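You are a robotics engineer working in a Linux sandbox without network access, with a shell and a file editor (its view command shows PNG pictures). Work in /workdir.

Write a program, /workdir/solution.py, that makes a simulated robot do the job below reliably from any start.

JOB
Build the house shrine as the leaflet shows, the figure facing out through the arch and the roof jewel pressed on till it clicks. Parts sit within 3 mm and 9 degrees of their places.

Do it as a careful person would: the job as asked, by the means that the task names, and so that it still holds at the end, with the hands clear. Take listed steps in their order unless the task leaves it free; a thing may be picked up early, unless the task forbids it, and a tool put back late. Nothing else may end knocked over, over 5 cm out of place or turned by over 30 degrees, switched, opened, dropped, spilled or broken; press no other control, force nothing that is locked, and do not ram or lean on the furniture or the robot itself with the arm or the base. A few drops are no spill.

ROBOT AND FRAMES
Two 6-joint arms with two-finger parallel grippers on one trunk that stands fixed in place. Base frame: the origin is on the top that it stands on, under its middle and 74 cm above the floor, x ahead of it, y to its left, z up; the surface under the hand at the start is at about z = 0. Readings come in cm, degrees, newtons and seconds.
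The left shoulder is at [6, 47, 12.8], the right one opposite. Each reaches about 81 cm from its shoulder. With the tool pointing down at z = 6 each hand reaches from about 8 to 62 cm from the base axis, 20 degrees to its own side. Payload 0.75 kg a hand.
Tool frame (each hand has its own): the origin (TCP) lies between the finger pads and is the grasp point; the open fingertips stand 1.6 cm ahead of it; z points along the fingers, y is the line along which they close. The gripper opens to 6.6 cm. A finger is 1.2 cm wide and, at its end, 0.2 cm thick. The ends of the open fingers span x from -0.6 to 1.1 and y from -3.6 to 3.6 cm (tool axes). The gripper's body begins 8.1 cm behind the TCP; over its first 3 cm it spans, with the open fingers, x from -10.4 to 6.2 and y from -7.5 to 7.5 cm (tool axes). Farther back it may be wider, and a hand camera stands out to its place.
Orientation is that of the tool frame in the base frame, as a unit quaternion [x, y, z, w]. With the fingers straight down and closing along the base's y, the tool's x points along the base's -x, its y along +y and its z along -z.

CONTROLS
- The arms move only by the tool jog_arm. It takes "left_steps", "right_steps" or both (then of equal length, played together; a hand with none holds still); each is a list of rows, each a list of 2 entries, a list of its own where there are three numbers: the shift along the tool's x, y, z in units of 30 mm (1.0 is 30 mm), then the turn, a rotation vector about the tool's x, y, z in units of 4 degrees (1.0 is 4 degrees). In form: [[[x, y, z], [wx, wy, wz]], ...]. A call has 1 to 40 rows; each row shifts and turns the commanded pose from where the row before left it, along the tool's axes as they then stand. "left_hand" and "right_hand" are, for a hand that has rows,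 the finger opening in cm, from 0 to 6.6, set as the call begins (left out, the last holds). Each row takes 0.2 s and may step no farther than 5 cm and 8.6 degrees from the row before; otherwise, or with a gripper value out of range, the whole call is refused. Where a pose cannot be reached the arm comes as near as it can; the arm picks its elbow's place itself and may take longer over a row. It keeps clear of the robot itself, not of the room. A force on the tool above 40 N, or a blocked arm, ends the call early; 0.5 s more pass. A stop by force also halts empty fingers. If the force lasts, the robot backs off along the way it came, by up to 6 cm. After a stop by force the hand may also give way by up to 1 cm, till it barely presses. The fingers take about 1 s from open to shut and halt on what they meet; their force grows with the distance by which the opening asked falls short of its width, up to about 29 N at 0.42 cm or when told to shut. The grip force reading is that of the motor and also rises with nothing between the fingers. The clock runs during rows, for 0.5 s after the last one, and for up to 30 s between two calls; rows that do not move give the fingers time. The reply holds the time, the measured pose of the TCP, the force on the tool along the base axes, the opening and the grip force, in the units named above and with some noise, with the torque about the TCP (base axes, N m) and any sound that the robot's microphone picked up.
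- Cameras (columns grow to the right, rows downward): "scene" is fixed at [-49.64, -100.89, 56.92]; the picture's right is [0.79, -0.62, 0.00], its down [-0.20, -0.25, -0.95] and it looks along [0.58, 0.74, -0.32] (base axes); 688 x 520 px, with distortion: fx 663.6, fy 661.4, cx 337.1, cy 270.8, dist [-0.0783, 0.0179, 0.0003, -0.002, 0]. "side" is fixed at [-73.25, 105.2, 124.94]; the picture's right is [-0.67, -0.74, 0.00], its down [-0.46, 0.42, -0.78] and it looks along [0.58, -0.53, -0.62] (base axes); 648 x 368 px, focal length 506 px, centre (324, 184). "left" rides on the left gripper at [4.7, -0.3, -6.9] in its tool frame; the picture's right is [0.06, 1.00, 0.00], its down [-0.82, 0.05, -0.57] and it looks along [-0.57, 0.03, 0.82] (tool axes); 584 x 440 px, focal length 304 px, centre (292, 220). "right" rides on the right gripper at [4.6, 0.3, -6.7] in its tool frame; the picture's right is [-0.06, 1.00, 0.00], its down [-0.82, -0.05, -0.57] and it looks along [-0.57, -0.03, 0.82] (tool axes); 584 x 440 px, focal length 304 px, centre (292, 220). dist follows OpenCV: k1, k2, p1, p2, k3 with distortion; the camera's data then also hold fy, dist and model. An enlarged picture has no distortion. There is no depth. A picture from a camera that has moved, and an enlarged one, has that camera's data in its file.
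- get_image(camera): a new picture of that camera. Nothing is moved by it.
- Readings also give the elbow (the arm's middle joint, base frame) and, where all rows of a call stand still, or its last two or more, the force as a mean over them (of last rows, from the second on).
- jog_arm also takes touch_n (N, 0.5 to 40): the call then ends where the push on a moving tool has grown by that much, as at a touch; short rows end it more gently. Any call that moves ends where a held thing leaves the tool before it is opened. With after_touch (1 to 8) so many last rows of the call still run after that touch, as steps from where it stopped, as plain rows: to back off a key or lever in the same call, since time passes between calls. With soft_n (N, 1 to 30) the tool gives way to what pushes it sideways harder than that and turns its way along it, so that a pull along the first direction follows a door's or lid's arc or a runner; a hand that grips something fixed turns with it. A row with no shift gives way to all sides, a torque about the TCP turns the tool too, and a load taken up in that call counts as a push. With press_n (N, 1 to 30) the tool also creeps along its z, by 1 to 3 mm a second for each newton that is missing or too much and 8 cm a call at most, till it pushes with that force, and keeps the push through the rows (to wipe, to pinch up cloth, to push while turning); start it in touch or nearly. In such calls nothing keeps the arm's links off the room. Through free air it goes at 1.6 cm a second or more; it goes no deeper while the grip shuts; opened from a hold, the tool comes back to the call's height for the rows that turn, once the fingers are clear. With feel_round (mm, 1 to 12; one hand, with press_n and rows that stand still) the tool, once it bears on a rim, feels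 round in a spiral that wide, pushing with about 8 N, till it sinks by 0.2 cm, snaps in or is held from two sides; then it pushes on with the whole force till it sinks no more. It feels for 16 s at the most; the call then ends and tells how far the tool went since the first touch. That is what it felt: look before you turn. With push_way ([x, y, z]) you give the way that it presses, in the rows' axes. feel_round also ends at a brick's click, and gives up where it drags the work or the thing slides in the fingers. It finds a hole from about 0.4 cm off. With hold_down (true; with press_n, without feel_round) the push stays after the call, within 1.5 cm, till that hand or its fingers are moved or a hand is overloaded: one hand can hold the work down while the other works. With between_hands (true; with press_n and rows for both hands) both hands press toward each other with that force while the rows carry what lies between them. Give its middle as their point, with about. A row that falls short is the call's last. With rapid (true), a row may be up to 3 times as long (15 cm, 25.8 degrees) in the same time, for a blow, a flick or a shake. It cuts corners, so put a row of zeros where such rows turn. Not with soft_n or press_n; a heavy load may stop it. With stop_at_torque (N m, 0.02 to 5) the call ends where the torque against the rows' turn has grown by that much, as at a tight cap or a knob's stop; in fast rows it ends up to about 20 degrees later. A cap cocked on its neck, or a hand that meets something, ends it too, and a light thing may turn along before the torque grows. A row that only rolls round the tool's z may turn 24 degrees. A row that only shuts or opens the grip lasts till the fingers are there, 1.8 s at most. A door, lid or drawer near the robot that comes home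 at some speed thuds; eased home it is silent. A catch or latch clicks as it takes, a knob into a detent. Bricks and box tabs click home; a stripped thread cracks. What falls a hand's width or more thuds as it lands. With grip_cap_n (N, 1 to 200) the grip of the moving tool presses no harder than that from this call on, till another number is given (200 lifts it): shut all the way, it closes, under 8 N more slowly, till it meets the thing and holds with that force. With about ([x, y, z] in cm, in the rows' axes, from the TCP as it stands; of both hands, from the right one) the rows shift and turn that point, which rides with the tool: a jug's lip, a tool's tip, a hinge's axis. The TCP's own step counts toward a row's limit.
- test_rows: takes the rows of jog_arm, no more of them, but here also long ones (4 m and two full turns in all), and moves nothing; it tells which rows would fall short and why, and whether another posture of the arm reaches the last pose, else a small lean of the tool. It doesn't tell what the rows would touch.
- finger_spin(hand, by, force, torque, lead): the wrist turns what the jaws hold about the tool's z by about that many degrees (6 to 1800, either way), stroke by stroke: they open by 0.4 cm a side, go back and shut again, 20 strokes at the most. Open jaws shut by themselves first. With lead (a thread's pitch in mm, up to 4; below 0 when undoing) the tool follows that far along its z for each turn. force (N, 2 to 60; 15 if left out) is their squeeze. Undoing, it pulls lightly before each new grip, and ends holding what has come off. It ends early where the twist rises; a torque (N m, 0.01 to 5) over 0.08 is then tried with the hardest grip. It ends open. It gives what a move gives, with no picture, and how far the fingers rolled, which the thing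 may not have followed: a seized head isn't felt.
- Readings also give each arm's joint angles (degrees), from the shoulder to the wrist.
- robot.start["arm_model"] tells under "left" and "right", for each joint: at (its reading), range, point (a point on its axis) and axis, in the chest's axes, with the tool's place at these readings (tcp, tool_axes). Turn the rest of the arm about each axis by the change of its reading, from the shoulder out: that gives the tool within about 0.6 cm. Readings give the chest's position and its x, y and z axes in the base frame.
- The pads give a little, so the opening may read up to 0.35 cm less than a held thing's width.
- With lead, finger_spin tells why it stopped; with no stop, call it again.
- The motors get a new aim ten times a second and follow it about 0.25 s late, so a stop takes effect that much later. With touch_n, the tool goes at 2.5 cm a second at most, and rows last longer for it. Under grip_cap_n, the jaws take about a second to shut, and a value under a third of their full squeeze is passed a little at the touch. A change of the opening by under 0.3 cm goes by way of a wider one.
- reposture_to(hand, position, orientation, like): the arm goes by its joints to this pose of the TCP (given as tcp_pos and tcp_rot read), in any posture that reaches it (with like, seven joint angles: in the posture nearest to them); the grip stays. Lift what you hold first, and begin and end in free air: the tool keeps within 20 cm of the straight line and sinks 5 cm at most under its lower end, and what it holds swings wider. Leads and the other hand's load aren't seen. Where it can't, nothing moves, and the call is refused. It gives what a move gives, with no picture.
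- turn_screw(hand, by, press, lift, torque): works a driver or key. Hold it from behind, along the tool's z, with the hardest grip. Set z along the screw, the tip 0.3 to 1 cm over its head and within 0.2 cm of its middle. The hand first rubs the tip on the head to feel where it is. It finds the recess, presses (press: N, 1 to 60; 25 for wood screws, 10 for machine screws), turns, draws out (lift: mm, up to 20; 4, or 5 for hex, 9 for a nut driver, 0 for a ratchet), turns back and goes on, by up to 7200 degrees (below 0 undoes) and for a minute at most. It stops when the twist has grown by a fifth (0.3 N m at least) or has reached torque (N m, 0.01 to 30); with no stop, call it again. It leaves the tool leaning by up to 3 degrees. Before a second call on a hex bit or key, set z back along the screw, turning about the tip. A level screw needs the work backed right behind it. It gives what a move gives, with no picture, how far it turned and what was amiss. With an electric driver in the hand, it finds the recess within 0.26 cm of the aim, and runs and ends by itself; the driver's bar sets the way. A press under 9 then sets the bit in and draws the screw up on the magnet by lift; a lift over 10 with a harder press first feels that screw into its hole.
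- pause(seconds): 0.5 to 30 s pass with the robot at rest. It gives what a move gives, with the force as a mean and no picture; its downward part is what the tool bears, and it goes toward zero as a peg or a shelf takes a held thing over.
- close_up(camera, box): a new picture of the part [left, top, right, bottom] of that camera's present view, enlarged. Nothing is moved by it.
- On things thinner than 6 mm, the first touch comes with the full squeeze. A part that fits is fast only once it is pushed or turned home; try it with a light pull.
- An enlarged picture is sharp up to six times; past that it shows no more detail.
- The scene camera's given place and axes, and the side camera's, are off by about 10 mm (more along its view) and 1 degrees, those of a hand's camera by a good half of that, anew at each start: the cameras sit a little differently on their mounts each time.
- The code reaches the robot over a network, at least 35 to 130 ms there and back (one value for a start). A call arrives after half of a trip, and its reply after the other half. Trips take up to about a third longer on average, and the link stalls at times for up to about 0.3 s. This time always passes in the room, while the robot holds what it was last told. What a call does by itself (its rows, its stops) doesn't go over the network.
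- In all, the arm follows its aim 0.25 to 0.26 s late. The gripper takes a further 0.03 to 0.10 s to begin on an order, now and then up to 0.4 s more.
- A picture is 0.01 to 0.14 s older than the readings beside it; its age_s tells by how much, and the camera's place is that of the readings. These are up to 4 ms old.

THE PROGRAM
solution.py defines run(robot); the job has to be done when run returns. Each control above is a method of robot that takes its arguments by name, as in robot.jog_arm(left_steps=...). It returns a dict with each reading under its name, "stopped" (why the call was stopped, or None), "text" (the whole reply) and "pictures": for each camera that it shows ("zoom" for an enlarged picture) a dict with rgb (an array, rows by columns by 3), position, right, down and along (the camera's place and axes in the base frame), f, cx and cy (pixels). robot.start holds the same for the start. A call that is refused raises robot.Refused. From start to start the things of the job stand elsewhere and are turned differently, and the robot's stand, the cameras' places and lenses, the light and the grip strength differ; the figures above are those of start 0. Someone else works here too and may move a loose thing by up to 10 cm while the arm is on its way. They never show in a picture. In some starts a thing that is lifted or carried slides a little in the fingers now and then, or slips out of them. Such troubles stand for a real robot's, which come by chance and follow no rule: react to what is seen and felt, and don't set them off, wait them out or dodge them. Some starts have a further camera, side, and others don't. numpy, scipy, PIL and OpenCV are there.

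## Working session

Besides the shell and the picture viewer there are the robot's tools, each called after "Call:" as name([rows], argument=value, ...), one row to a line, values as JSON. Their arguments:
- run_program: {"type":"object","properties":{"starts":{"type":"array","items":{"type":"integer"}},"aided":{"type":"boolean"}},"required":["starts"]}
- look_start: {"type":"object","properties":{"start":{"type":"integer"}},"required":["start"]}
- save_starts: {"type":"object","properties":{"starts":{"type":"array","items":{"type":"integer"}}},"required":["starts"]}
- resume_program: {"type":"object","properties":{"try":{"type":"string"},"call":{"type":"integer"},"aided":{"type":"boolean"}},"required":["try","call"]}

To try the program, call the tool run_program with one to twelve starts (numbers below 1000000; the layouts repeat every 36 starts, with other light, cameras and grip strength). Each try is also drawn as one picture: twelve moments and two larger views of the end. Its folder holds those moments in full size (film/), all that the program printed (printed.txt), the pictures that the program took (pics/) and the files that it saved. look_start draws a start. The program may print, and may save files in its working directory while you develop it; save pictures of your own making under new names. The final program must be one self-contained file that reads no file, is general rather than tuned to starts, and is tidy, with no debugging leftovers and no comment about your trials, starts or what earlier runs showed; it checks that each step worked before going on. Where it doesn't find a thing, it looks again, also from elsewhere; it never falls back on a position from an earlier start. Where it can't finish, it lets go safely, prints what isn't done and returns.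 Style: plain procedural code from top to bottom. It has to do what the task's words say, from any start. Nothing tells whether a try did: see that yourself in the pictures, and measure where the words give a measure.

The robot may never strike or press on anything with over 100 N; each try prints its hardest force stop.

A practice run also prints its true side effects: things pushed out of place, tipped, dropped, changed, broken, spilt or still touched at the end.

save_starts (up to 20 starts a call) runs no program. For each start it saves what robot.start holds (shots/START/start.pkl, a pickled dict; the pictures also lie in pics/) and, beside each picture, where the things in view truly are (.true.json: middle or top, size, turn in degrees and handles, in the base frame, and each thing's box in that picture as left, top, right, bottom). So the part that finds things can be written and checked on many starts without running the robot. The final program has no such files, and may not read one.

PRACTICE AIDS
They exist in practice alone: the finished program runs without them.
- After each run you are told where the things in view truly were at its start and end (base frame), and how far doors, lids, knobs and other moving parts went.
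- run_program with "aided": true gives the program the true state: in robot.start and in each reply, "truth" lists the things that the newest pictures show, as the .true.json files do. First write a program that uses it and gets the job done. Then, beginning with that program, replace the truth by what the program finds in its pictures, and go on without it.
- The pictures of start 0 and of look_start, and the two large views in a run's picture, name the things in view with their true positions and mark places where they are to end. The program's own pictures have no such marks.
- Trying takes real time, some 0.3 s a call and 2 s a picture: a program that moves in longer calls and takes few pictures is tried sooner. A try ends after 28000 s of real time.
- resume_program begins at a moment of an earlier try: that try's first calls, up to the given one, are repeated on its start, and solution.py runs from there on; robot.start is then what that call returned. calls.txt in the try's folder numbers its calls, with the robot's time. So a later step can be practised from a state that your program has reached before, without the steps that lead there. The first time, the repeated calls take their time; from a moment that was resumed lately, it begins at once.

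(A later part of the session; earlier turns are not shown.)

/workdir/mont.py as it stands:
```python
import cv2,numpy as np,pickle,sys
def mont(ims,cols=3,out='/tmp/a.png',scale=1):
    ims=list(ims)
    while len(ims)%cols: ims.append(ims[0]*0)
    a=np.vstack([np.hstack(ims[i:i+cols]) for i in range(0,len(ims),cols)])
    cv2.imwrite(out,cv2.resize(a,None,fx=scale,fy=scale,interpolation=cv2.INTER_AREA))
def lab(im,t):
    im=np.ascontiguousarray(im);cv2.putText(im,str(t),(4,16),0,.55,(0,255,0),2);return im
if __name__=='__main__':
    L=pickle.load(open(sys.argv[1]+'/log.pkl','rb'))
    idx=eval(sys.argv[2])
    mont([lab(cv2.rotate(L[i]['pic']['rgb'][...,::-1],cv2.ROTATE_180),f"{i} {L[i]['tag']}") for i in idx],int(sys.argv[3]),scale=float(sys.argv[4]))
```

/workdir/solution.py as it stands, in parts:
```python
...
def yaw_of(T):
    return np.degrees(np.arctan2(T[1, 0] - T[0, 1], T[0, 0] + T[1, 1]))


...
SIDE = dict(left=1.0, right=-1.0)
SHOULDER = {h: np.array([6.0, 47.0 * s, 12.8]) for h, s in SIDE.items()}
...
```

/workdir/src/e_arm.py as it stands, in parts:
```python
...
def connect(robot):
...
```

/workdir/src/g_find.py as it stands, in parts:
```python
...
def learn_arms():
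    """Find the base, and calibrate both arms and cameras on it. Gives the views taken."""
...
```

```bash
cd /workdir; cat src/f_plan.py src/g_find.py dev.py
```

```text
# ---------------------------------------------------------------- keeping clear of things

THINGS = {}
ROOM = dict(floor=16.5, wall=52.0)
DICE = np.random.default_rng(1)
FINGER_BALLS = [(x, y, z, r) for xs, y, z, r in (
    ((-0.1, 0.65), 0.13, 1.47, 0.13), ((-0.25, 0.27, 0.75), 0.33, 0.7, 0.26), ((-0.45, 0.75), 0.58, -0.3, 0.42), ((-0.7, 0.8), 0.85, -1.5, 0.6),
    ((-1, 1), 1.25, -3, 0.85), ((-1.5, 1.4), 1.5, -4.7, 1.15), ((-1.3, 1.3), 2.0, -6.8, 1.5)) for x in xs]
BODY_BALLS = [(0, y, -10, 2.3) for y in (-5.6, -2.8, 0, 2.8, 5.6)] + [
    (4.9, 0, -7.8, 1.8), (3.5, 0, -10.5, 2.5), (-4, 0, -12, 2.8), (-7.8, 0, -12.5, 3.4), (0, 0, -13.5, 3.8), (0, 0, -17, 3.4), (0, 0, -20.5, 3.6)]
TRUNK_BALLS = np.array([(-max(z - 10, 0) * 0.4, 0, z, 5.5 if z < 13 else 3.5) for z in range(3, 70, 5)])


def kind_of(name):
    return name.split()[0]


def block_corners(kind):
    return np.array([(i * a, j * b, z) for a, b, z0, z1, _ in BLOCKS[kind] for i, j in CORNERS for z in (z0, z1)])


def frame_points(kind):
    """Points along the edges of a kind's rough solids."""
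    points = []
    for a, b, z0, z1, r in BLOCKS[kind]:
        grid = np.stack(np.meshgrid(*[np.linspace(-1, 1, 2 + int(n / 0.7)) for n in (a, b, (z1 - z0) / 2)]), -1).reshape(-1, 3)
        grid = grid[np.sum(np.abs(grid) == 1, axis=1) > 1]
        across = unit(grid[:, :2]) if r else grid[:, :2]
        points.append(np.c_[across * (a, b), z0 + (grid[:, 2] + 1) * (z1 - z0) / 2])
    return np.concatenate(points)


FRAMES = {kind: frame_points(kind) for kind in BLOCKS}


def hand_balls(gap, held=None):
    """Balls (x, y, z, radius) round the gripper and what it holds, in the tool frame."""
    balls = np.array([(x, s * (gap / 2 + y), z, r) for x, y, z, r in FINGER_BALLS for s in (-1, 1)] + BODY_BALLS)
    if held:
        points = apply(held[1], FRAMES[kind_of(held[0])])
        balls = np.r_[balls, np.c_[points, np.zeros(len(points))]]
    return balls


def arm_balls(h, q, hand):
    """The balls of the hand and of the links, in the base frame."""
    T, _, points = chain(h, q)
    share = np.linspace(0, 1, 7)[:, None]
    upper, fore = points[1] + share * (points[2] - points[1]), points[2] + share[1:-1] * (points[3] - points[2])
    return np.c_[apply(T, hand[:, :3]), hand[:, 3]], np.r_[np.c_[upper, np.full(7, 4.8)], np.c_[fore, (4.2, 4, 3.4, 3.2, 3.2)]]


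def obstacles(h, skip=(), things=None, partner=True):
    """What an arm has to avoid: rounded boxes, and balls."""
    frames, sizes = [pose((0, 0, 50))], [(0, 0, 0, 0)]
    for name, T in (THINGS if things is None else things).items():
        if name not in skip:
            for a, b, z0, z1, r in BLOCKS[kind_of(name)]:
                frames.append(inv(T @ pose((0, 0, (z0 + z1) / 2))))
                sizes.append((a, b, (z1 - z0) / 2, r))
    balls = [TRUNK_BALLS] + [[(*SHOULDER[side][:2], z, r)] for side in SIDE for z, r in ((-4, 12), (5, 7.5))]
    if partner:
        mate = ARM[other(h)]
        balls += arm_balls(other(h), mate['q'], hand_balls(mate['gap'], mate['held']))
    return dict(frames=np.array(frames), sizes=np.array(sizes), balls=np.concatenate(balls))


def box_distance(points, space):
    """The distance of each point from the nearest rounded box."""
    local = np.abs(points @ space['frames'][:, :3, :3].transpose(0, 2, 1) + space['frames'][:, None, :3, 3])
    sizes = space['sizes'][:, None]
    side = local[..., :2] - sizes[..., :2] + sizes[..., 3:]
    side = np.linalg.norm(np.maximum(side, 0), axis=2) + np.minimum(side.max(2), 0) - sizes[..., 3]
    up = local[..., 2] - sizes[..., 2]
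    return (np.hypot(np.maximum(side, 0), np.maximum(up, 0)) + np.minimum(np.maximum(side, up), 0)).min(0)


def ball_distance(a, b):
    return (cdist(a[:, :3], b[:, :3]) - a[:, 3:] - b[:, 3]).min()


def clearance(h, q, hand, space, floor=True):
    """The room left round an arm (cm)."""
    front, links = arm_balls(h, q, hand)
    balls = np.r_[front, links[7:]]
    room = min(np.min(box_distance(balls[:, :3], space) - balls[:, 3]), ball_distance(balls, space['balls']),
               ball_distance(front, links[:9]), np.min(ROOM['wall'] - balls[:, 0] - balls[:, 3]))
    return min(room, np.min(balls[:, 2] - balls[:, 3]) - ROOM['floor']) if floor else room


def route(h, goal, margin=2.0):
    """Legs of joint angles that take an arm to the goal with room to spare, or None."""
    arm, space = ARM[h], obstacles(h)
    hand, nodes = hand_balls(arm['gap'], arm['held']), [arm['q'], goal]
    ends = [clearance(h, q, hand, space) for q in nodes]

    def roomy(q):
        need = min([margin] + [room - 0.2 + 0.08 * np.abs(q - end).max() for room, end in zip(ends, nodes)])
        return clearance(h, q, hand, space) > need

    def free(i, j):
        count = 2 + int(np.sum(np.abs(nodes[i] - nodes[j]) * (1, 1, 0.8, 0.5, 0.5, 0.2)) / 2.2)
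        return all(roomy(q) for q in DICE.permutation(np.linspace(nodes[i], nodes[j], count + 1)[1:-1]))

    known = {}
    for extra in (0, 40, 120, 240):
        for _ in range(extra):
            share = np.clip(DICE.uniform(-0.3, 1.3), 0, 1)
            q = nodes[0] + share * (goal - nodes[0]) + DICE.normal((0, -8, -3, 0, 0, 0), (12, 12, 14, 15, 18, 15)) * (0.7 + extra / 200)
            q = np.clip(q, LOWEST, HIGHEST)
            if roomy(q):
                nodes.append(q)
        scaled = np.array(nodes) * (1, 1, 0.8, 0.6, 0.6, 0.5)
        cost = cdist(scaled, scaled) + 12
        for (i, j), fine in known.items():
            cost[i, j] = cost[j, i] = cost[i, j] if fine else 0
        for _ in range(150):
            total, before = dijkstra(cost, indices=0, return_predecessors=True)
            if np.isinf(total[1]):
                break
            way = [1]
            while way[0]:
                way.insert(0, before[way[0]])
            for i, j in zip(way, way[1:]):
                if (i, j) not in known:
                    known[i, j] = known[j, i] = free(i, j)
                if not known[i, j]:
                    cost[i, j] = cost[j, i] = 0
                    break
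            else:
                return [[nodes[i]] for i in way[1:]]
    return None


def go(h, goal, rest=2, then=()):
    """Take an arm round all obstacles to the goal, and on through further legs."""
    legs = route(h, goal)
    if legs is None:
        raise Trouble('no free way for the %s arm' % h)
    follow(h, legs + list(then), rest, 0.8 if ARM[h]['held'] else 1.0)


def park(h):
    home = inverse(h, pose((22, 33 * SIDE[h], 28), aim(-35 * SIDE[h])))
    if np.abs(home - ARM[h]['q']).max() > 5:
        go(h, home, 0)


def hidden_share(eye, points, space, more_balls):
    """How many of the points a box or a ball hides from the eye."""
    frames, sizes = space['frames'], space['sizes']
    half = sizes[:, None, :3] - sizes[:, None, 3:] * (0.15, 0.15, 0)
    start = points @ frames[:, :3, :3].transpose(0, 2, 1) + frames[:, None, :3, 3]
    way = (eye - points) @ frames[:, :3, :3].transpose(0, 2, 1) + 1e-9
    near, far = (-np.sign(way) * half - start) / way, (np.sign(way) * half - start) / way
    hidden = ((near.max(2) < far.min(2)) & (near.max(2) > 0.01) & (near.max(2) < 1)).any(0)
    balls, way = np.r_[space['balls'], more_balls], eye - points
    arms = balls[:, None, :3] - points
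    t = np.clip(np.sum(arms * way, axis=2) / np.sum(way * way, axis=1), 0, 1)
    return np.mean(hidden | (np.linalg.norm(arms - t[..., None] * way, axis=2) < balls[:, 3:]).any(0))


def vantages(h, points, far=(24, 38), rise=(25, 65), skip=(), unlike=(), spare=None):
    """Joint angles from which the hand's camera sees the points, the best first; unlike holds eyes to differ from."""
    arm, space, sight = ARM[h], obstacles(h), obstacles(h, skip)
    hand, centre, found = hand_balls(arm['gap'], arm['held']), np.mean(points, axis=0), []
    if spare is not None:
        space['balls'] = np.r_[space['balls'], spare]
    for _ in range(2500):
        back = turn_z(DICE.uniform(-np.pi, np.pi)) @ turn_y(-np.radians(DICE.uniform(*rise)))
        R = back @ turn_y(-np.pi / 2) @ turn_z(DICE.uniform(-np.pi, np.pi)) @ turn_z(np.pi / 2) @ turn_y(DICE.uniform(0, 0.4)) @ turn_z(-np.pi / 2)
        eye = centre + back[:, 0] * DICE.uniform(*far)
        T = pose(eye, R) @ inv(arm['mount'])
        q = inverse(h, T)
        if slack(q) < 2 or abs(q[3]) > 100 or clearance(h, q, hand, space) < 2.5:
            continue
        uv = project(camera(h, q), points)
        outside = np.mean(np.any((uv < 10) | (uv > arm['lens']['size'] - 10), axis=1))
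        hidden = hidden_share(eye, points, sight, np.c_[apply(T, hand[:28, :3]), hand[:28, 3] * 1.3])
        alike = max([0] + [(unit(eye - centre) @ unit(e - centre)) ** 2 for e in unlike])
        found.append((5 * (hidden + outside) + 3 * alike + np.abs(q - arm['q']).max() / 100, len(found), q))
        if len(found) == 120:
            break
    return [q for _, _, q in sorted(found)]


def face(h, points, **wishes):
    """Move a hand to where its camera sees the points."""
    for q in vantages(h, points, **wishes)[:4]:
        legs = route(h, q)
        if legs:
            follow(h, legs, 3)
            return
    raise Trouble('the %s hand finds no place to look from' % h)


# ---------------------------------------------------------------- finding things

CELL = 0.5
GRID_X, GRID_Y, GRID_Z = np.arange(-4, 78, CELL), np.arange(-68, 76, CELL), np.arange(CELL / 2, 15, CELL)


def usable(view):
    """Where the picture shows neither the fingers nor the other arm."""
    mask = np.ones(view['img'].shape[:2], np.float32)
    for model, T in view['hand']:
        for piece in model:
            hull = cv2.convexHull(np.clip(project(view, apply(T, piece['points'])), -2e4, 2e4).astype(np.int32))
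            cv2.fillConvexPoly(mask, hull, 0)
            cv2.polylines(mask, [hull], True, 0, 10)
    balls = np.concatenate(arm_balls(other(view['arm']), view['partner'], hand_balls(WIDE)))
    depth = (balls[:, :3] - view['T'][:3, 3]) @ view['T'][:3, 2]
    for ball, far in zip(balls, depth):
        if far > 5:
            cv2.circle(mask, [int(v) for v in project(view, ball[:3])], int(1.2 * ball[3] * view['f'] / far) + 2, 0, -1)
    return mask


def volume(views):
    """For each cell over the table, the mean of the red, yellow and dark tints that the views show there."""
    total = np.zeros((len(GRID_Z), len(GRID_X), len(GRID_Y), 4), np.float32)
    for view in views:
        image = np.dstack([tints(view, 1.0)[..., :3], np.ones(view['img'].shape[:2], np.float32)]) * usable(view)[..., None]
        for k, z in enumerate(GRID_Z):
            cells = np.stack(np.meshgrid(GRID_X, GRID_Y, [z], indexing='ij'), -1)[:, :, 0].astype(np.float32)
            local = (cells - np.float32(view['T'][:3, 3])) @ np.float32(view['T'][:3, :3])
            depth = np.maximum(local[..., 2:], 1)
            total[k] += sample(image, local[..., :2] / depth * view['f'] + view['c']) * (local[..., 2:] > 5) * np.minimum(45 / depth, 1) ** 2
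    return np.moveaxis(total[..., :3] / (total[..., 3:] + 0.15), 3, 0).copy()


def probes(model):
    """Points on a model's surface seen from above and points beside it, each with a tint and a weight."""
    corners = np.concatenate([piece['points'] for piece in model])
    centre, size, found = (corners.min(0) + corners.max(0)) / 2, norm(np.ptp(corners, axis=0)), []
    pixels = np.random.default_rng(0).uniform(-0.5, 0.5, (500, 2)) * size
    for azimuth in range(20, 360, 45):
        back = rot('z', azimuth) @ rot('y', -40)
        view = dict(T=pose(centre + back[:, 0] * 200, back @ rot('y', -90)), f=200.0, c=np.zeros(2))
        depth, owner, stuff, normal = cast(view, pixels, [(model, np.eye(4))])
        points = view['T'][:3, 3] + rays(view, pixels) * depth[:, None]
        found.append(np.c_[points, normal, KINDS[stuff]][owner == 0])
    found = np.concatenate(found)
    inner, sides = found[::1 + len(found) // 90], found[np.abs(found[:, 5]) < 0.9]
    sides = sides[::1 + len(sides) // 70]
    outer = sides[:, :3] + unit(sides[:, 3:6] * (1, 1, 0)) * 1.1
    return (np.r_[inner[:, :3] - 0.2 * inner[:, 3:6], outer], np.r_[inner[:, 6], sides[:, 6]].astype(int),
            np.r_[np.full(len(inner), 1 / len(inner)), np.full(len(sides), -0.8 / len(sides))])


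def peaks(cells, model, yaws, allowed=None, count=3):
    """The likeliest upright places of a model in a volume, with their scores."""
    points, tint, weights = probes(model)
    pad, nx, ny = 26, len(GRID_X), len(GRID_Y)
    best, best_yaw = np.full((nx, ny), -1, np.float32), np.zeros((nx, ny))
    for yaw in yaws:
        at = np.round(points @ rot('z', yaw).T / CELL - (0, 0, 0.5)).astype(int)
        score = np.full((nx, ny), -1, np.float32)
        inner = score[pad:-pad, pad:-pad]
        inner += 1
        for (i, j, k), t, weight in zip(np.clip(at, (-pad, -pad, 0), (pad, pad, len(GRID_Z) - 1)), tint, weights):
            inner += np.float32(weight) * cells[t, k, pad + i:nx - pad + i, pad + j:ny - pad + j]
        best_yaw[score > best] = yaw
        best = np.maximum(best, score)
    if allowed is not None:
        best[~allowed] = -1
    found = []
    for _ in range(count):
        i, j = np.unravel_index(best.argmax(), best.shape)
        found.append((float(best[i, j]), flat(GRID_X[i], GRID_Y[j], 0, best_yaw[i, j])))
        best[np.hypot(GRID_X[:, None] - GRID_X[i], GRID_Y - GRID_Y[j]) < 2.5] = -1
    return found


def fit_mount(h, view):
    """Find how the camera sits on the gripper from where it sees the fingers."""
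    arm = ARM[h]
    model = [solid(apply(inv(arm['mount']), piece['points']), 'black', False) for piece in fingers(arm['gap'], False)]
    views = [dict(v, T=np.eye(4), img=v['img'][:int(0.6 * len(v['img']))], layers={}, hand=[]) for v in view]
    T, share, _ = locate(views, model, np.eye(4), spread((0.4, 0.4, 0.8), 0.5))
    if share > 0.5:
        arm['mount'] = arm['mount'] @ inv(T)


def refreshed(view):
    """The view as the present calibration places it."""
    h = view['arm']
    tool = forward(h, view['read'] + ARM[h]['offset'])
    return dict(view, T=tool @ ARM[h]['mount'], hand=[(view['hand'][0][0], tool)], white=ARM[h]['white'])


def calibrate(views, mounts):
    """Adjust joint offsets, mounts and the base's place till all sightings of the base agree."""
    sigma = np.r_[np.tile(np.r_[1.5, 1.5, 1.5, 4, 4, 4, [0.08] * 3, [0.005] * 3, [0.12] * 3], 2), 50, 50, 5]
    for _ in range(6):
        x = np.concatenate([np.r_[ARM[h]['offset'], between(mounts[h], ARM[h]['mount']), SHOULDER[h] - NOMINAL[h]] for h in SIDE] + [np.zeros(3)])
        H, g = np.diag(sigma ** -2.0), -x / sigma ** 2
        for view in views:
            if 'sighting' in view:
                h = view['arm']
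                tool, axes, points = chain(h, view['read'] + ARM[h]['offset'])
                eye = tool @ ARM[h]['mount']
                seen, R = eye @ view['sighting'], tool[:3, :3]
                J, first = np.zeros((6, 33)), 15 * (h == 'right')
                J[:, first:first + 6] = np.radians(np.vstack([np.cross(axes, seen[:3, 3] - points).T, axes.T]))
                J[:3, first + 6:first + 15] = np.c_[R, np.cross(R.T, seen[:3, 3] - eye[:3, 3]).T, np.eye(3)]
                J[3:, first + 9:first + 12] = R
                J[[0, 1, 5], [30, 31, 32]] = -1
                miss, W = between(seen, THINGS['base']), spread((0.06, 0.06, 0.08), (0.25, 0.25, 0.12))
                W = W / (1 + np.sqrt(miss @ W @ miss) / 5)
                H, g = H + J.T @ W @ J, g + J.T @ W @ miss
        step = np.linalg.solve(H, g)
        for h, part in zip(SIDE, (step[:15], step[15:30])):
            ARM[h]['offset'] = ARM[h]['offset'] + part[:6]
            ARM[h]['command'] = ARM[h]['command'] + part[:6]
            ARM[h]['mount'] = nudge(ARM[h]['mount'], part[6:12])
            SHOULDER[h] += part[12:]
        THINGS['base'] = nudge(THINGS['base'], np.r_[step[30:32], 0, 0, 0, step[32]])
    take_in(LINK['reply'])


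def sight_base(view, guesses, prior):
    """Note in the view where it shows the base, as seen from the camera."""
    T, share, _ = max((locate([view], SHAPES['base'], guess, prior) for guess in guesses), key=lambda found: found[1])
    whole = np.mean(np.all(np.abs(project(view, apply(T, block_corners('base'))) / view['img'].shape[1::-1] - 0.5) < 0.5, axis=1))
    if share > 0.72 and whole > 0.7:
        view['sighting'] = inv(view['T']) @ T
        return T
    return None


def first_sight(view):
    """Search a single view for the base."""
    _, T = peaks(volume([view]), SHAPES['base'], range(0, 180, 10), count=1)[0]
    return sight_base(view, [T @ flat(0, 0, 0, yaw) for yaw in (0, 180)], spread(1.3, 4.0))


def around(x, y, z=0.0, size=8.0):
    return np.array([(x + i * size, y + j * size, z) for i, j in CORNERS])


def learn_arms():
    """Find the base, and calibrate both arms and cameras on it. Gives the views taken."""
    views, mounts = [], {h: ARM[h]['mount'] for h in SIDE}
    park('right')
    for h in SIDE:
        own, eyes = [], []
        for attempt in range(14):
            sighted = sum('sighting' in v for v in own)
            if sighted == 7:
                break
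            points = apply(THINGS['base'], block_corners('base')) if 'base' in THINGS else around(28, 2, 0, 12)
            face(h, points, far=(30, 44), rise=(32, 80), unlike=eyes)
            own.append(look(h))
            eyes.append(own[-1]['T'][:3, 3])
            ARM[h]['white'] = np.median([whiteness(v['img']) for v in own], axis=0).astype(np.float32)
            if attempt == 1:
                fit_mount(h, own)
                mounts[h] = ARM[h]['mount']
            own[-1] = refreshed(own[-1])
            T = sight_base(own[-1], [THINGS['base']], spread(1.3, 2.5)) if sighted > 1 else first_sight(own[-1])
            if T is not None:
                THINGS.setdefault('base', flat(T[0, 3], T[1, 3], 0, yaw_of(T)))
                calibrate(views + own, mounts)
        if sum('sighting' in v for v in own) < 4:
            raise Trouble('the %s camera does not find the base' % h)
        views += own
        for x, y in ((20, 26), (30, 44), (50, 42), (50, 14)):
            face(h, around(x, y * SIDE[h]), far=(30, 40), rise=(45, 75), unlike=eyes[-1:])
            views.append(look(h))
            eyes.append(views[-1]['T'][:3, 3])
        park(h)
    return [refreshed(v) for v in views]
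import pickle,glob,os,json
def load(names):
    for n in names: exec(compile(open(f'/workdir/src/{n}.py').read(),n,'exec'),globals())
load([os.path.basename(f)[:-3] for f in sorted(glob.glob('/workdir/src/*.py'))])
from mont import mont,lab
np.set_printoptions(precision=2,suppress=True,linewidth=170)
def white(im):
    a=im[:200].reshape(-1,3).astype(np.float32);k=(a.max(1)-a.min(1)<.25*a.mean(1))&(a.mean(1)>60)&(a.mean(1)<200)
    return np.median(a[k],0) if k.sum()>500 else np.float32([125,122,116])
def mkview(p,hand=(),w=None):
    R=np.c_[p['right'],p['down'],p['along']];U,_,V=np.linalg.svd(R)
    return dict(T=pose(p['position'],U@V),f=p['f'],c=np.array([p['cx'],p['cy']]),img=p['rgb'],layers={},hand=list(hand),white=white(p['rgb']) if w is None else w)
def draw(view,model,T,others=(),im=None,col=(0,255,0),k=1,spacing=4):
    if im is None: im=cv2.resize(view['img'][...,::-1],None,fx=k,fy=k,interpolation=cv2.INTER_CUBIC)
    m=outline(view,model,T,list(others)+view['hand'],spacing)
    for u in project(view,apply(T,m['points']))*k-.5:
        if 0<=u[0]<im.shape[1]-1 and 0<=u[1]<im.shape[0]-1: im[int(round(u[1])),int(round(u[0]))]=col
    return im
def fit_dims(build,P,free,views,poses,reaches=(8,5,3,2.5,2),prior=None,others=None,sig=.5):
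    "joint fit of dimensions and one pose per view"
    P=dict(P);P0=dict(P);poses=list(poses);G=list(poses);prior=spread(2,8) if prior is None else prior
    nf=len(free)
    for reach in reaches:
        M=build(P);dM=[build({**P,k:P[k]+1e-3}) for k in free]
        n=nf+6*len(views);H=np.zeros((n,n));g=np.zeros(n);info=[]
        for i,k in enumerate(free): H[i,i]+=1/sig**2; g[i]+=(P0[k]-P[k])/sig**2
        for v,view in enumerate(views):
            T=poses[v];m=outline(view,M,T,view['hand']+(others(v,T) if others else []),4);tg,w=match(view,m,T,reach)
            pts=apply(T,m['points']);miss=np.sum((tg-project(view,pts))*m['across'],1)
            Jp=pixel_rates(view,pts,m['across'],T[:3,3])
            J=np.zeros((len(miss),n));J[:,nf+6*v:nf+6*v+6]=Jp
            for i,Mi in enumerate(dM):
                p=np.array([Mi[s[0]]['points'][s[1]]*(1-t)+Mi[s[0]]['points'][s[2]]*t for s,t in zip(m['source'],m['t'])])
                J[:,i]=np.sum(((p-m['points'])/1e-3)@T[:3,:3].T*Jp[:,:3],1)
            ww=w/(1+(miss/(.4*reach))**2)**2/4
            H+=J.T@(J*ww[:,None]);g+=J.T@(ww*miss)
            s=slice(nf+6*v,nf+6*v+6);H[s,s]+=prior;g[s]+=prior@between(T,G[v])
            info.append(round(float(np.mean(w*(abs(miss)<1.5))),2))
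        x=np.linalg.solve(H,g)
        for i,k in enumerate(free): P[k]+=x[i]
        poses=[nudge(T,x[nf+6*v:nf+6*v+6]) for v,T in enumerate(poses)]
    sd=np.sqrt(np.diag(np.linalg.inv(H)))
    print({k:f'{P[k]:.3f}({sd[i]:.3f})' for i,k in enumerate(free)},info)
    return P,poses
def pnp(view,obj,pix):
    K=np.array([[view['f'],0,view['c'][0]],[0,view['f'],view['c'][1]],[0,0,1]])
    ok,r,t=cv2.solvePnP(np.array(obj,float),np.array(pix,float),K,None,flags=cv2.SOLVEPNP_SQPNP)
    return view['T']@pose(t.ravel(),from_vec(r.ravel()))
def search2d(view,model,T,radius=40,others=()):
    m=outline(view,model,T,list(others)+view['hand']);at=project(view,apply(T,m['points']))
    off,raw=edge_strength(view,m,at,radius*1.45);raw=raw/(raw+.05)
    g=np.arange(-radius,radius+1,2.);S=np.stack(np.meshgrid(g,g),-1).reshape(-1,2)
    k=np.clip(np.round((S@m['across'].T-off[0])/(off[1]-off[0])).astype(int),0,len(off)-1)
    s=S[raw[np.arange(len(at)),k].mean(1).argmax()]
    c=apply(T,m['points']).mean(0);r=from_vec(np.cross(unit(c-view['T'][:3,3]),unit(rays(view,project(view,c)+s))))
    e=view['T'][:3,3];return pose(e-r@e,r)@T
def fit_dims2(build,P,free,groups,poses,prior,reaches=(8,5,3,2.5,2),sig=.5,guess=None,others=None):
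    "groups: list of lists of views sharing one pose; build(P,view)"
    P=dict(P);P0=dict(P);poses=list(poses);G=list(guess or poses);nf=len(free)
    for reach in reaches:
        n=nf+6*len(groups);H=np.zeros((n,n));g=np.zeros(n);info=[]
        for i,k in enumerate(free): H[i,i]+=1/sig**2; g[i]+=(P0[k]-P[k])/sig**2
        for v,grp in enumerate(groups):
            T=poses[v];s=slice(nf+6*v,nf+6*v+6);H[s,s]+=prior;g[s]+=prior@between(T,G[v]);sh=[]
            for view in grp:
                M=build(P,view);dM=[build({**P,k:P[k]+1e-3},view) for k in free]
                m=outline(view,M,T,view['hand']+(others(view,T) if others else []),4)
                if len(m['t'])<3: continue
                tg,w=match(view,m,T,reach)
                pts=apply(T,m['points']);miss=np.sum((tg-project(view,pts))*m['across'],1)
                Jp=pixel_rates(view,pts,m['across'],T[:3,3])
                J=np.zeros((len(miss),n));J[:,s]=Jp
                for i,Mi in enumerate(dM):
                    p=np.array([Mi[s_[0]]['points'][s_[1]]*(1-t)+Mi[s_[0]]['points'][s_[2]]*t for s_,t in zip(m['source'],m['t'])])
                    J[:,i]=np.sum(((p-m['points'])/1e-3)@T[:3,:3].T*Jp[:,:3],1)
                ww=w/(1+(miss/(.4*reach))**2)**2/4
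                H+=J.T@(J*ww[:,None]);g+=J.T@(ww*miss);sh.append(np.mean(w*(abs(miss)<1.5)))
            info.append(round(float(np.mean(sh)),2))
        x=np.linalg.solve(H,g)
        for i,k in enumerate(free): P[k]+=x[i]
        poses=[nudge(T,x[nf+6*v:nf+6*v+6]) for v,T in enumerate(poses)]
    sd=np.sqrt(np.diag(np.linalg.inv(H)))
    print(' '.join(f'{k}={P[k]:.3f}({sd[i]:.3f})' for i,k in enumerate(free)),info)
    return P,poses
def readT(r,h): return pose(r[h+'_tcp_pos'],Rotation.from_quat(r[h+'_tcp_rot']).as_matrix())
DEG=np.array([1,1,1,57.296,57.296,57.296])
MOUNT0={h:pose((4.7,-0.28*s,-6.85),Rotation.from_euler('ZYZ',[176.55*s,35.1,-90],degrees=True).as_matrix()) for h,s in SIDE.items()}
def fit_mount(ls,h):
    "ls: log entries; returns camera pose in tool frame"
    T=None
    vs=[]
    for l in ls:
        v=mkview(l['pic']);v['T']=np.eye(4);v['img']=v['img'][:265];vs.append((v,l['r'][h+'_finger_gap']))
    F=[solid(apply(inv(MOUNT0[h]),p['points']),'black',False) for p in fingers(vs[0][1],False)]
    T,s,_=locate([v for v,g in vs],F,np.eye(4),spread((.4,.4,.8),.5))
    return MOUNT0[h]@inv(T),s
```

View /workdir/start0/pics/000_scene.png

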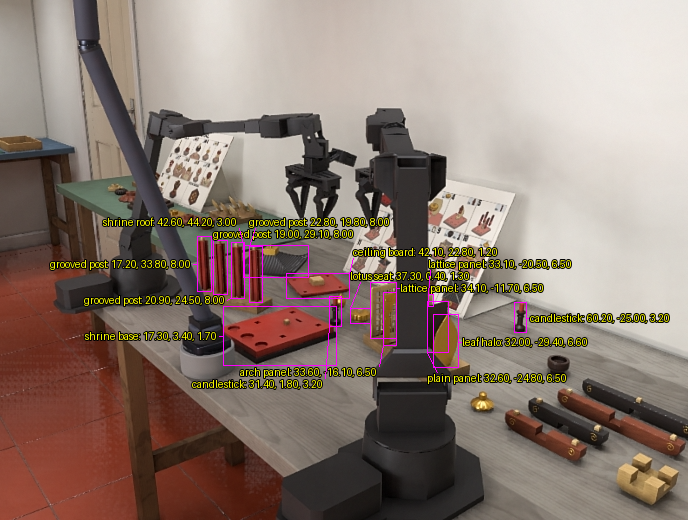

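```bash
cd /workdir; cat mont.py tools_truth.py; cat > exp/e6.py <<'EOF'


def slim(v):
    return {k: (x if k not in ('layers', 'hand') else None) for k, x in v.items()} | dict(gap=ARM[v['arm']]['gap'])


def run(robot):
    import pickle, time, traceback
    connect(robot)
    views = []
    global look
    plain_look = look
    raw = []
    def look(h, points=None):
        v = plain_look(h, points)
        raw.append(v)
        print('look', h, len(raw), round(LINK['reply']['time_s'], 1), round(time.process_time(), 1), np.round(ARM[h]['q'], 1))
        return v
    try:
        views = learn_arms()
    except Exception:
        traceback.print_exc()
    print('base', np.round(THINGS['base'][:3, 3], 2) if 'base' in THINGS else None, yaw_of(THINGS['base']) if 'base' in THINGS else None)
    for h in SIDE:
        print(h, np.round(ARM[h]['offset'], 2), np.round(SHOULDER[h] - NOMINAL[h], 2), sum('sighting' in v for v in views if v['arm'] == h))
    pickle.dump(dict(views=[slim(v) for v in views], raw=[slim(v) for v in raw] if not views else None, ARM=ARM, SHOULDER=SHOULDER, THINGS=THINGS,
                     start={k: v for k, v in robot.start.items()}), open('log.pkl', 'wb'))
EOF
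cat src/*.py exp/e6.py > solution.py; python3 -c "import solution"
```

```text
import cv2,numpy as np,pickle,sys
def mont(ims,cols=3,out='/tmp/a.png',scale=1):
    ims=list(ims)
    while len(ims)%cols: ims.append(ims[0]*0)
    a=np.vstack([np.hstack(ims[i:i+cols]) for i in range(0,len(ims),cols)])
    cv2.imwrite(out,cv2.resize(a,None,fx=scale,fy=scale,interpolation=cv2.INTER_AREA))
def lab(im,t):
    im=np.ascontiguousarray(im);cv2.putText(im,str(t),(4,16),0,.55,(0,255,0),2);return im
if __name__=='__main__':
    L=pickle.load(open(sys.argv[1]+'/log.pkl','rb'))
    idx=eval(sys.argv[2])
    mont([lab(cv2.rotate(L[i]['pic']['rgb'][...,::-1],cv2.ROTATE_180),f"{i} {L[i]['tag']}") for i in idx],int(sys.argv[3]),scale=float(sys.argv[4]))
import json,glob
def truth(s):
    T=[]
    for f in sorted(glob.glob(f'shots/{s}/pics/*.true.json')):
        for t in json.load(open(f))['things']:
            if not any(u['name']==t['name'] and u['centre']==t['centre'] for u in T): T.append(t)
    return T
```

Call:
run_program(starts=[0,1,2,3,5,8,13,15,23,29,33,35])

```text
start 0: the simulator could not run this start; take another

start 1: the simulator could not run this start; take another

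start 2: the simulator could not run this start; take another

start 3: the program ran to its end; ended at 148 s after 47 calls; force stops 0; side effects: none; picture: runs/014_start3/film.png
truly, at the start (base frame, cm): shrine base middle [35.2, 2.1, 1.7], turned -90.0 degrees; lotus seat middle [9.2, -10.7, 1.3], turned -147.0 degrees; robed figure middle [49.5, -26.9, 3.7], turned 51.0 degrees; leaf halo middle [41.2, -31.4, 6.6], turned 2.0 degrees; lattice panel middle [40.7, -13.7, 6.5], turned 2.0 degrees; arch panel middle [40.8, -18.1, 6.5], turned 2.0 degrees; lattice panel middle [41.0, -22.5, 6.5], turned 2.0 degrees; plain panel middle [41.1, -26.9, 6.5], turned 2.0 degrees; grooved post middle [17.0, 30.4, 8.0], turned -71.0 degrees; grooved post middle [18.6, 25.7, 8.0], turned -71.0 degrees; grooved post middle [20.2, 20.9, 8.0], turned -71.0 degrees; grooved post middle [21.8, 16.2, 8.0], turned -71.0 degrees; ceiling board middle [41.9, 20.4, 1.2], turned -94.0 degrees; shrine roof middle [52.8, 40.2, 3.0], turned -174.0 degrees; candlestick middle [33.6, -45.4, 3.2], turned -80.0 degrees; candlestick middle [48.3, -2.8, 3.2], turned 137.0 degrees
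truly, at the end (base frame, cm): shrine base middle [35.2, 2.1, 1.7], turned -90.0 degrees; lotus seat middle [9.2, -10.7, 1.3], turned -147.0 degrees; robed figure middle [49.5, -26.9, 3.7], turned 51.0 degrees; leaf halo middle [41.2, -31.4, 6.6], turned 2.0 degrees; lattice panel middle [40.7, -13.7, 6.5], turned 2.0 degrees; arch panel middle [40.8, -18.1, 6.5], turned 2.0 degrees; lattice panel middle [41.0, -22.5, 6.5], turned 2.0 degrees; plain panel middle [41.1, -26.9, 6.5], turned 2.0 degrees; grooved post middle [17.0, 30.4, 8.0], turned -71.0 degrees; grooved post middle [18.6, 25.7, 8.0], turned -71.0 degrees; grooved post middle [20.2, 20.9, 8.0], turned -71.0 degrees; grooved post middle [21.8, 16.2, 8.0], turned -71.0 degrees; ceiling board middle [41.9, 20.4, 1.2], turned -94.0 degrees; shrine roof middle [52.8, 40.2, 3.0], turned -174.0 degrees; candlestick middle [33.6, -45.4, 3.2], turned -80.0 degrees; candlestick middle [48.3, -2.8, 3.2], turned 137.0 degrees
look left 1 5.8 1.8 [62.2  4.8 81.4 18.3 82.5 73.3]
look left 2 11.3 3.3 [  7.8  -1.  111.6  62.7  78.4  71.7]
look left 3 16.0 5.4 [ 39.1   6.1  92.7  44.7  55.6 111.4]
look left 4 20.0 6.5 [ 62.   29.3  39.9   1.8  87.9 150.1]
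look left 5 24.8 7.5 [ 90.4  22.7  61.5 -27.8  94.8 106.3]
look left 6 28.8 8.4 [ 96.4 -26.2 119.7 -35.1  65.4  92.7]
look left 7 36.0 9.5 [ 48.7 -26.2 129.8  22.6  27.4 153.3]
look left 8 43.2 10.3 [126.2 -29.3 123.1 -26.3  98.6 114.7]
look left 9 49.2 10.7 [ 39.6   8.2  79.3 -11.3  99.  159.3]
look left 10 55.0 11.4 [-47.6 -10.  115.7  53.7  72.1 139.7]
look left 11 63.8 12.7 [ 55.2  38.7  31.3 -16.   89.7 153. ]
look right 12 72.4 13.7 [ 49.3 -11.7  94.9  11.4  79.4  -6.3]
look right 13 77.6 15.0 [ 90.2  26.4  51.9 -25.4  98.8  87. ]
look right 14 83.8 17.0 [ 45.1  35.1  35.   24.9  96.2 129.1]
look right 15 88.8 54.0 [ 21.2   6.1  84.3  46.   78.  131. ]
look right 16 98.2 55.1 [ 42.5   2.5  79.8  22.9  72.4 138.8]
look right 17 104.4 56.0 [ 62.4  22.3  58.9   7.   80.5 100.4]
look right 18 110.2 57.3 [ 54.6   7.   62.9  20.5  79.6 116.8]
look right 19 117.8 58.2 [-45.  -30.8 133.7  51.5 103.  106.9]
look right 20 124.8 58.7 [ 38.9   8.7  72.5 -12.5 117.1 128.2]
look right 21 132.8 59.4 [-53.4 -10.7 124.3  65.7  74.2 109.5]
look right 22 142.1 60.3 [ 58.8  34.8  41.  -14.7  95.3 115.9]
base [34.68  2.27  0.  ] -89.64650122246353
left [ 0.23  0.13  0.07 -1.35  1.7  -1.38] [ 0.   -0.05 -0.05] 7
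right [ 0.38  0.14 -0.12 -0.39  0.92 -0.51] [-0.    0.05 -0.05] 7

start 5: the simulator could not run this start; take another

start 8: the simulator could not run this start; take another

start 13: the program ran to its end; ended at 161 s after 47 calls; force stops 0; side effects: none; picture: runs/014_start13/film.png
truly, at the start (base frame, cm): shrine base middle [39.7, -1.1, 1.7], turned -98.0 degrees; lotus seat middle [15.1, -5.0, 1.3], turned -154.0 degrees; robed figure middle [58.6, -21.3, 3.7], turned -144.0 degrees; leaf halo middle [34.6, -41.9, 6.6], turned 4.0 degrees; lattice panel middle [33.4, -24.2, 6.5], turned 4.0 degrees; arch panel middle [33.7, -28.5, 6.5], turned 4.0 degrees; lattice panel middle [34.0, -32.9, 6.5], turned 4.0 degrees; plain panel middle [34.3, -37.3, 6.5], turned 4.0 degrees; grooved post middle [22.1, 32.7, 8.0], turned -115.0 degrees; grooved post middle [20.0, 28.2, 8.0], turned -115.0 degrees; grooved post middle [17.9, 23.7, 8.0], turned -115.0 degrees; grooved post middle [15.7, 19.2, 8.0], turned -115.0 degrees; ceiling board middle [37.0, 21.7, 1.2], turned -109.0 degrees; shrine roof middle [44.3, 42.1, 3.0], turned 22.0 degrees; candlestick middle [50.3, -15.6, 3.2], turned 150.0 degrees; candlestick middle [31.3, -13.3, 3.2], turned 36.0 degrees
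truly, at the end (base frame, cm): shrine base middle [39.7, -1.1, 1.7], turned -98.0 degrees; lotus seat middle [15.1, -5.0, 1.3], turned -154.0 degrees; robed figure middle [58.6, -21.3, 3.7], turned -144.0 degrees; leaf halo middle [34.6, -41.9, 6.6], turned 4.0 degrees; lattice panel middle [33.4, -24.2, 6.5], turned 4.0 degrees; arch panel middle [33.7, -28.5, 6.5], turned 4.0 degrees; lattice panel middle [34.0, -32.9, 6.5], turned 4.0 degrees; plain panel middle [34.3, -37.3, 6.5], turned 4.0 degrees; grooved post middle [22.1, 32.7, 8.0], turned -115.0 degrees; grooved post middle [20.0, 28.2, 8.0], turned -115.0 degrees; grooved post middle [17.9, 23.7, 8.0], turned -115.0 degrees; grooved post middle [15.7, 19.2, 8.0], turned -115.0 degrees; ceiling board middle [37.0, 21.7, 1.2], turned -109.0 degrees; shrine roof middle [44.3, 42.1, 3.0], turned 22.0 degrees; candlestick middle [50.3, -15.6, 3.2], turned 150.0 degrees; candlestick middle [31.3, -13.3, 3.2], turned 36.0 degrees
look left 1 5.5 1.6 [ 52.1  18.9  63.4  24.1 103.   43.8]
look left 2 10.5 3.5 [ 18.2  -3.6 110.4  55.1  71.9  18.8]
look left 3 17.9 5.9 [ 95.4  21.7  63.8 -27.7  89.6 107.5]
look left 4 23.3 7.1 [ 58.9  25.4  53.4   1.8  76.3 145.9]
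look left 5 27.3 8.1 [ 41.9  -3.   86.3  21.3  56.3 158.5]
look left 6 32.0 9.5 [ 82.1  10.5  68.4 -23.8  69.6 160.3]
look left 7 35.7 10.7 [ 68.8   4.5  72.2 -12.   73.2 161.8]
look left 8 42.6 11.9 [122.  -15.7 109.7 -10.1 110.8  79.8]
look left 9 50.1 12.2 [  8.3  -2.4  81.    5.7 100.5 156.9]
look left 10 54.4 12.9 [-38.6  -0.8 109.6  58.4  71.  120.4]
look left 11 62.4 48.1 [ 56.6  33.2  44.4 -14.9  94.1 125.6]
look right 12 77.1 48.8 [32.1  1.3 93.3 26.9 80.9 -9.9]
look right 13 88.3 50.7 [  94.2   34.4   57.   -66.    95.2 -106.7]
look right 14 95.9 52.8 [  50.6   28.5   54.8   -6.5   76.2 -134.3]
look right 15 102.2 53.9 [  70.9    3.6   93.4  -35.7   57.3 -112.3]
look right 16 108.9 55.1 [ 53.1  -1.6  83.7 -18.5  71.4 -91.4]
look right 17 114.3 55.8 [ 41.7  -1.4  91.7  -3.3  66.2 -78.2]
look right 18 120.5 56.8 [ 96.8   8.6  92.7 -52.9  91.  -19.4]
look right 19 128.0 57.9 [ 10.6  -5.   98.3   6.1 113.2 -72.7]
look right 20 135.2 58.1 [  59.3   12.5   83.1  -31.2  108.7 -151. ]
look right 21 143.6 59.0 [ -22.2   -0.6   95.2   22.7   74.7 -146.8]
look right 22 153.1 59.8 [  72.3   42.    44.8  -62.5   92.3 -128.6]
base [39.86 -1.25  0.  ] -97.79504157702273
left [-0.01 -0.25 -0.02  0.77 -0.75  2.18] [ 0.   -0.02 -0.11] 7
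right [ 0.24  0.19  0.24 -1.24 -0.72  1.74] [-0.    0.02 -0.  ] 7

start 15: the program ran to its end; ended at 131 s after 47 calls; force stops 0; side effects: none; picture: runs/014_start15/film.png
truly, at the start (base frame, cm): shrine base middle [22.4, 5.5, 1.7], turned 103.0 degrees; lotus seat middle [46.8, -24.1, 1.3], turned -42.0 degrees; robed figure middle [57.3, -25.8, 3.7], turned 88.0 degrees; leaf halo middle [31.0, -28.8, 6.6], turned -15.0 degrees; lattice panel middle [35.5, -11.6, 6.5], turned -15.0 degrees; arch panel middle [34.4, -15.9, 6.5], turned -15.0 degrees; lattice panel middle [33.3, -20.1, 6.5], turned -15.0 degrees; plain panel middle [32.2, -24.4, 6.5], turned -15.0 degrees; grooved post middle [20.6, 35.7, 8.0], turned -116.0 degrees; grooved post middle [18.4, 31.2, 8.0], turned -116.0 degrees; grooved post middle [16.2, 26.7, 8.0], turned -116.0 degrees; grooved post middle [13.9, 22.3, 8.0], turned -116.0 degrees; ceiling board middle [37.3, 24.9, 1.2], turned -75.0 degrees; shrine roof middle [41.9, 46.5, 3.0], turned -21.0 degrees; candlestick middle [20.4, -9.9, 3.2], turned -178.0 degrees; candlestick middle [9.2, -32.3, 3.2], turned 51.0 degrees
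truly, at the end (base frame, cm): shrine base middle [22.4, 5.5, 1.7], turned 103.0 degrees; lotus seat middle [46.8, -24.1, 1.3], turned -42.0 degrees; robed figure middle [57.3, -25.8, 3.7], turned 88.0 degrees; leaf halo middle [31.0, -28.8, 6.6], turned -15.0 degrees; lattice panel middle [35.5, -11.6, 6.5], turned -15.0 degrees; arch panel middle [34.4, -15.9, 6.5], turned -15.0 degrees; lattice panel middle [33.3, -20.1, 6.5], turned -15.0 degrees; plain panel middle [32.2, -24.4, 6.5], turned -15.0 degrees; grooved post middle [20.6, 35.7, 8.0], turned -116.0 degrees; grooved post middle [18.4, 31.2, 8.0], turned -116.0 degrees; grooved post middle [16.2, 26.7, 8.0], turned -116.0 degrees; grooved post middle [13.9, 22.3, 8.0], turned -116.0 degrees; ceiling board middle [37.3, 24.9, 1.2], turned -75.0 degrees; shrine roof middle [41.9, 46.5, 3.0], turned -21.0 degrees; candlestick middle [20.4, -9.9, 3.2], turned -178.0 degrees; candlestick middle [9.2, -32.3, 3.2], turned 51.0 degrees
look left 1 5.9 1.5 [ 52.4  18.7  64.   23.9 102.9  43.7]
look left 2 10.7 3.2 [ 99.7  13.9  65.9 -17.5 105.   79.9]
look left 3 15.5 4.6 [105.5 -26.9 115.  -23.4  89.8  28.5]
look left 4 20.4 5.5 [ 30.4  16.2  72.7  19.4 107.9 -76. ]
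look left 5 23.7 6.1 [ 59.4 -12.2  95.5  -3.6  84.9 -67.4]
look left 6 26.4 6.7 [ 62.4 -17.6  89.   -4.3  91.4 -72.8]
look left 7 30.9 8.0 [ 45.1 -34.  127.6  21.8  62.8 -44.9]
look left 8 37.0 8.7 [  47.4   26.8   48.9   -1.2  111.6 -166.6]
look left 9 44.1 9.5 [ -29.6   12.7   79.6   12.5  114.4 -108.8]
look left 10 50.6 10.0 [  46.1   11.    83.5  -46.9   82.8 -138.8]
look left 11 54.0 10.6 [  74.2   22.1   73.8  -50.1   86.7 -113.3]
look right 12 63.2 11.2 [64.2  2.9 79.8 25.3 93.2 38.4]
look right 13 68.5 13.1 [ 36.3  26.9  61.9  61.4 103.8  67.6]
look right 14 74.8 15.4 [ 82.5  35.5  35.3  -8.6  93.5 151.6]
look right 15 78.5 16.7 [ 96.9  25.7  49.7 -19.1  85.7 144.2]
look right 16 83.2 17.9 [104.9  -6.5  93.9 -27.2  71.5 118. ]
look right 17 87.5 18.8 [ 81.6  -3.3  87.3  -3.2  58.9 146.6]
look right 18 90.7 19.5 [ 65.1   2.6  79.6  11.8  70.8 147.2]
look right 19 96.5 56.7 [-47.1 -20.4 131.8  37.5 114.5  36.8]
look right 20 107.6 57.3 [ 29.4  19.3  61.7 -11.6 117.8 165.9]
look right 21 115.2 58.1 [-38.6 -38.4 138.6  48.6  57.2 147.1]
look right 22 125.2 59.1 [ 59.   35.3  37.3  -8.7  96.9 113.2]
base [22.09  5.62  0.  ] 102.78700529258352
left [-0.71  0.03  0.09  1.96  0.99 -2.9 ] [-0.    0.17 -0.05] 7
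right [-1.31 -0.2  -0.26  4.01  1.6  -0.16] [ 0.   -0.17 -0.05] 7

start 23: the simulator could not run this start; take another

start 29: the simulator could not run this start; take another

start 33: the simulator could not run this start; take another

start 35: the program ran to its end; ended at 144 s after 47 calls; force stops 0; side effects: none; picture: runs/014_start35/film.png
truly, at the start (base frame, cm): shrine base middle [39.6, 0.2, 1.7], turned -78.0 degrees; lotus seat middle [17.0, 10.5, 1.3], turned -122.0 degrees; robed figure middle [36.5, -16.1, 3.7], turned -127.0 degrees; leaf halo middle [38.2, -39.6, 6.6], turned 4.0 degrees; lattice panel middle [37.0, -21.9, 6.5], turned 4.0 degrees; arch panel middle [37.3, -26.3, 6.5], turned 4.0 degrees; lattice panel middle [37.6, -30.7, 6.5], turned 4.0 degrees; plain panel middle [37.9, -35.1, 6.5], turned 4.0 degrees; grooved post middle [26.7, 36.3, 8.0], turned -90.0 degrees; grooved post middle [26.7, 31.3, 8.0], turned -90.0 degrees; grooved post middle [26.7, 26.3, 8.0], turned -90.0 degrees; grooved post middle [26.7, 21.3, 8.0], turned -90.0 degrees; ceiling board middle [39.0, 18.0, 1.2], turned 180.0 degrees; shrine roof middle [44.7, 38.9, 3.0], turned 33.0 degrees; candlestick middle [24.5, -8.2, 3.2], turned 38.0 degrees; candlestick middle [22.6, -44.7, 3.2], turned -27.0 degrees
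truly, at the end (base frame, cm): shrine base middle [39.6, 0.2, 1.7], turned -78.0 degrees; lotus seat middle [17.0, 10.5, 1.3], turned -122.0 degrees; robed figure middle [36.5, -16.1, 3.7], turned -127.0 degrees; leaf halo middle [38.2, -39.6, 6.6], turned 4.0 degrees; lattice panel middle [37.0, -21.9, 6.5], turned 4.0 degrees; arch panel middle [37.3, -26.3, 6.5], turned 4.0 degrees; lattice panel middle [37.6, -30.7, 6.5], turned 4.0 degrees; plain panel middle [37.9, -35.1, 6.5], turned 4.0 degrees; grooved post middle [26.7, 36.3, 8.0], turned -90.0 degrees; grooved post middle [26.7, 31.3, 8.0], turned -90.0 degrees; grooved post middle [26.7, 26.3, 8.0], turned -90.0 degrees; grooved post middle [26.7, 21.3, 8.0], turned -90.0 degrees; ceiling board middle [39.0, 18.0, 1.2], turned 180.0 degrees; shrine roof middle [44.7, 38.9, 3.0], turned 33.0 degrees; candlestick middle [24.5, -8.2, 3.2], turned 38.0 degrees; candlestick middle [22.6, -44.7, 3.2], turned -27.0 degrees
look left 1 5.7 2.0 [ 65.5  16.8  57.8  16.8 108.   58.5]
look left 2 14.3 3.8 [ 18.4 -12.5 119.6  55.1  42.2 160.9]
look left 3 19.7 5.7 [ 38.2  10.7  78.2  31.2  60.1 135.9]
look left 4 23.9 7.0 [ 57.5  35.   34.7   4.5  88.7 137.6]
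look left 5 27.5 7.9 [ 89.   46.6  27.4 -42.8  98.9 165.3]
look left 6 30.8 8.9 [ 84.2  36.5  40.7 -34.5  94.7 164.6]
look left 7 34.8 10.3 [ 59.4  14.5  71.5   2.9  63.3 136.1]
look left 8 41.1 11.2 [121.8 -16.3 110.7 -10.6 109.4  80.2]
look left 9 48.5 11.8 [ 10.8  10.   69.    3.6 109.  155. ]
look left 10 52.8 12.4 [-44.8 -12.2 114.3  52.9  72.1 134.4]
look left 11 59.6 13.2 [ 56.5  31.1  49.5 -16.2  90.8 126.2]
look right 12 67.4 22.8 [39.4 -1.8 94.2 26.6 72.6 19.5]
look right 13 70.6 54.8 [ 87.9  31.7  44.3 -22.7 102.5  90.9]
look right 14 77.8 57.0 [ 66.3  14.1  61.8  -6.1  82.5 117.2]
look right 15 83.7 58.1 [ 43.1  18.4  64.   26.2  75.1 115.7]
look right 16 89.3 59.2 [ 22.6   0.5  99.3  50.   62.2 120.1]
look right 17 95.5 60.5 [ 35.   -2.7  96.4  39.8  57.5 105.2]
look right 18 103.9 61.7 [ 80.3  -4.   95.8 -13.8  76.9  57.3]
look right 19 113.1 62.5 [-26.8 -23.  122.4  44.9 101.7 113.1]
look right 20 119.8 62.9 [ 48.1   3.9  89.5 -16.1 107.7 132.9]
look right 21 128.1 63.6 [-37.8   9.1  86.4  42.   88.1 152.9]
look right 22 137.4 64.3 [ 53.9  34.2  40.  -16.9  95.8 145.9]
base [39.89  0.57  0.  ] -77.90182263819106
left [ 0.39  0.43 -0.43 -1.96 -0.07 -0.6 ] [-0.    0.1  -0.04] 7
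right [ 0.18  0.12 -0.74  1.11 -0.81  0.93] [ 0.   -0.1  -0.05] 7
```

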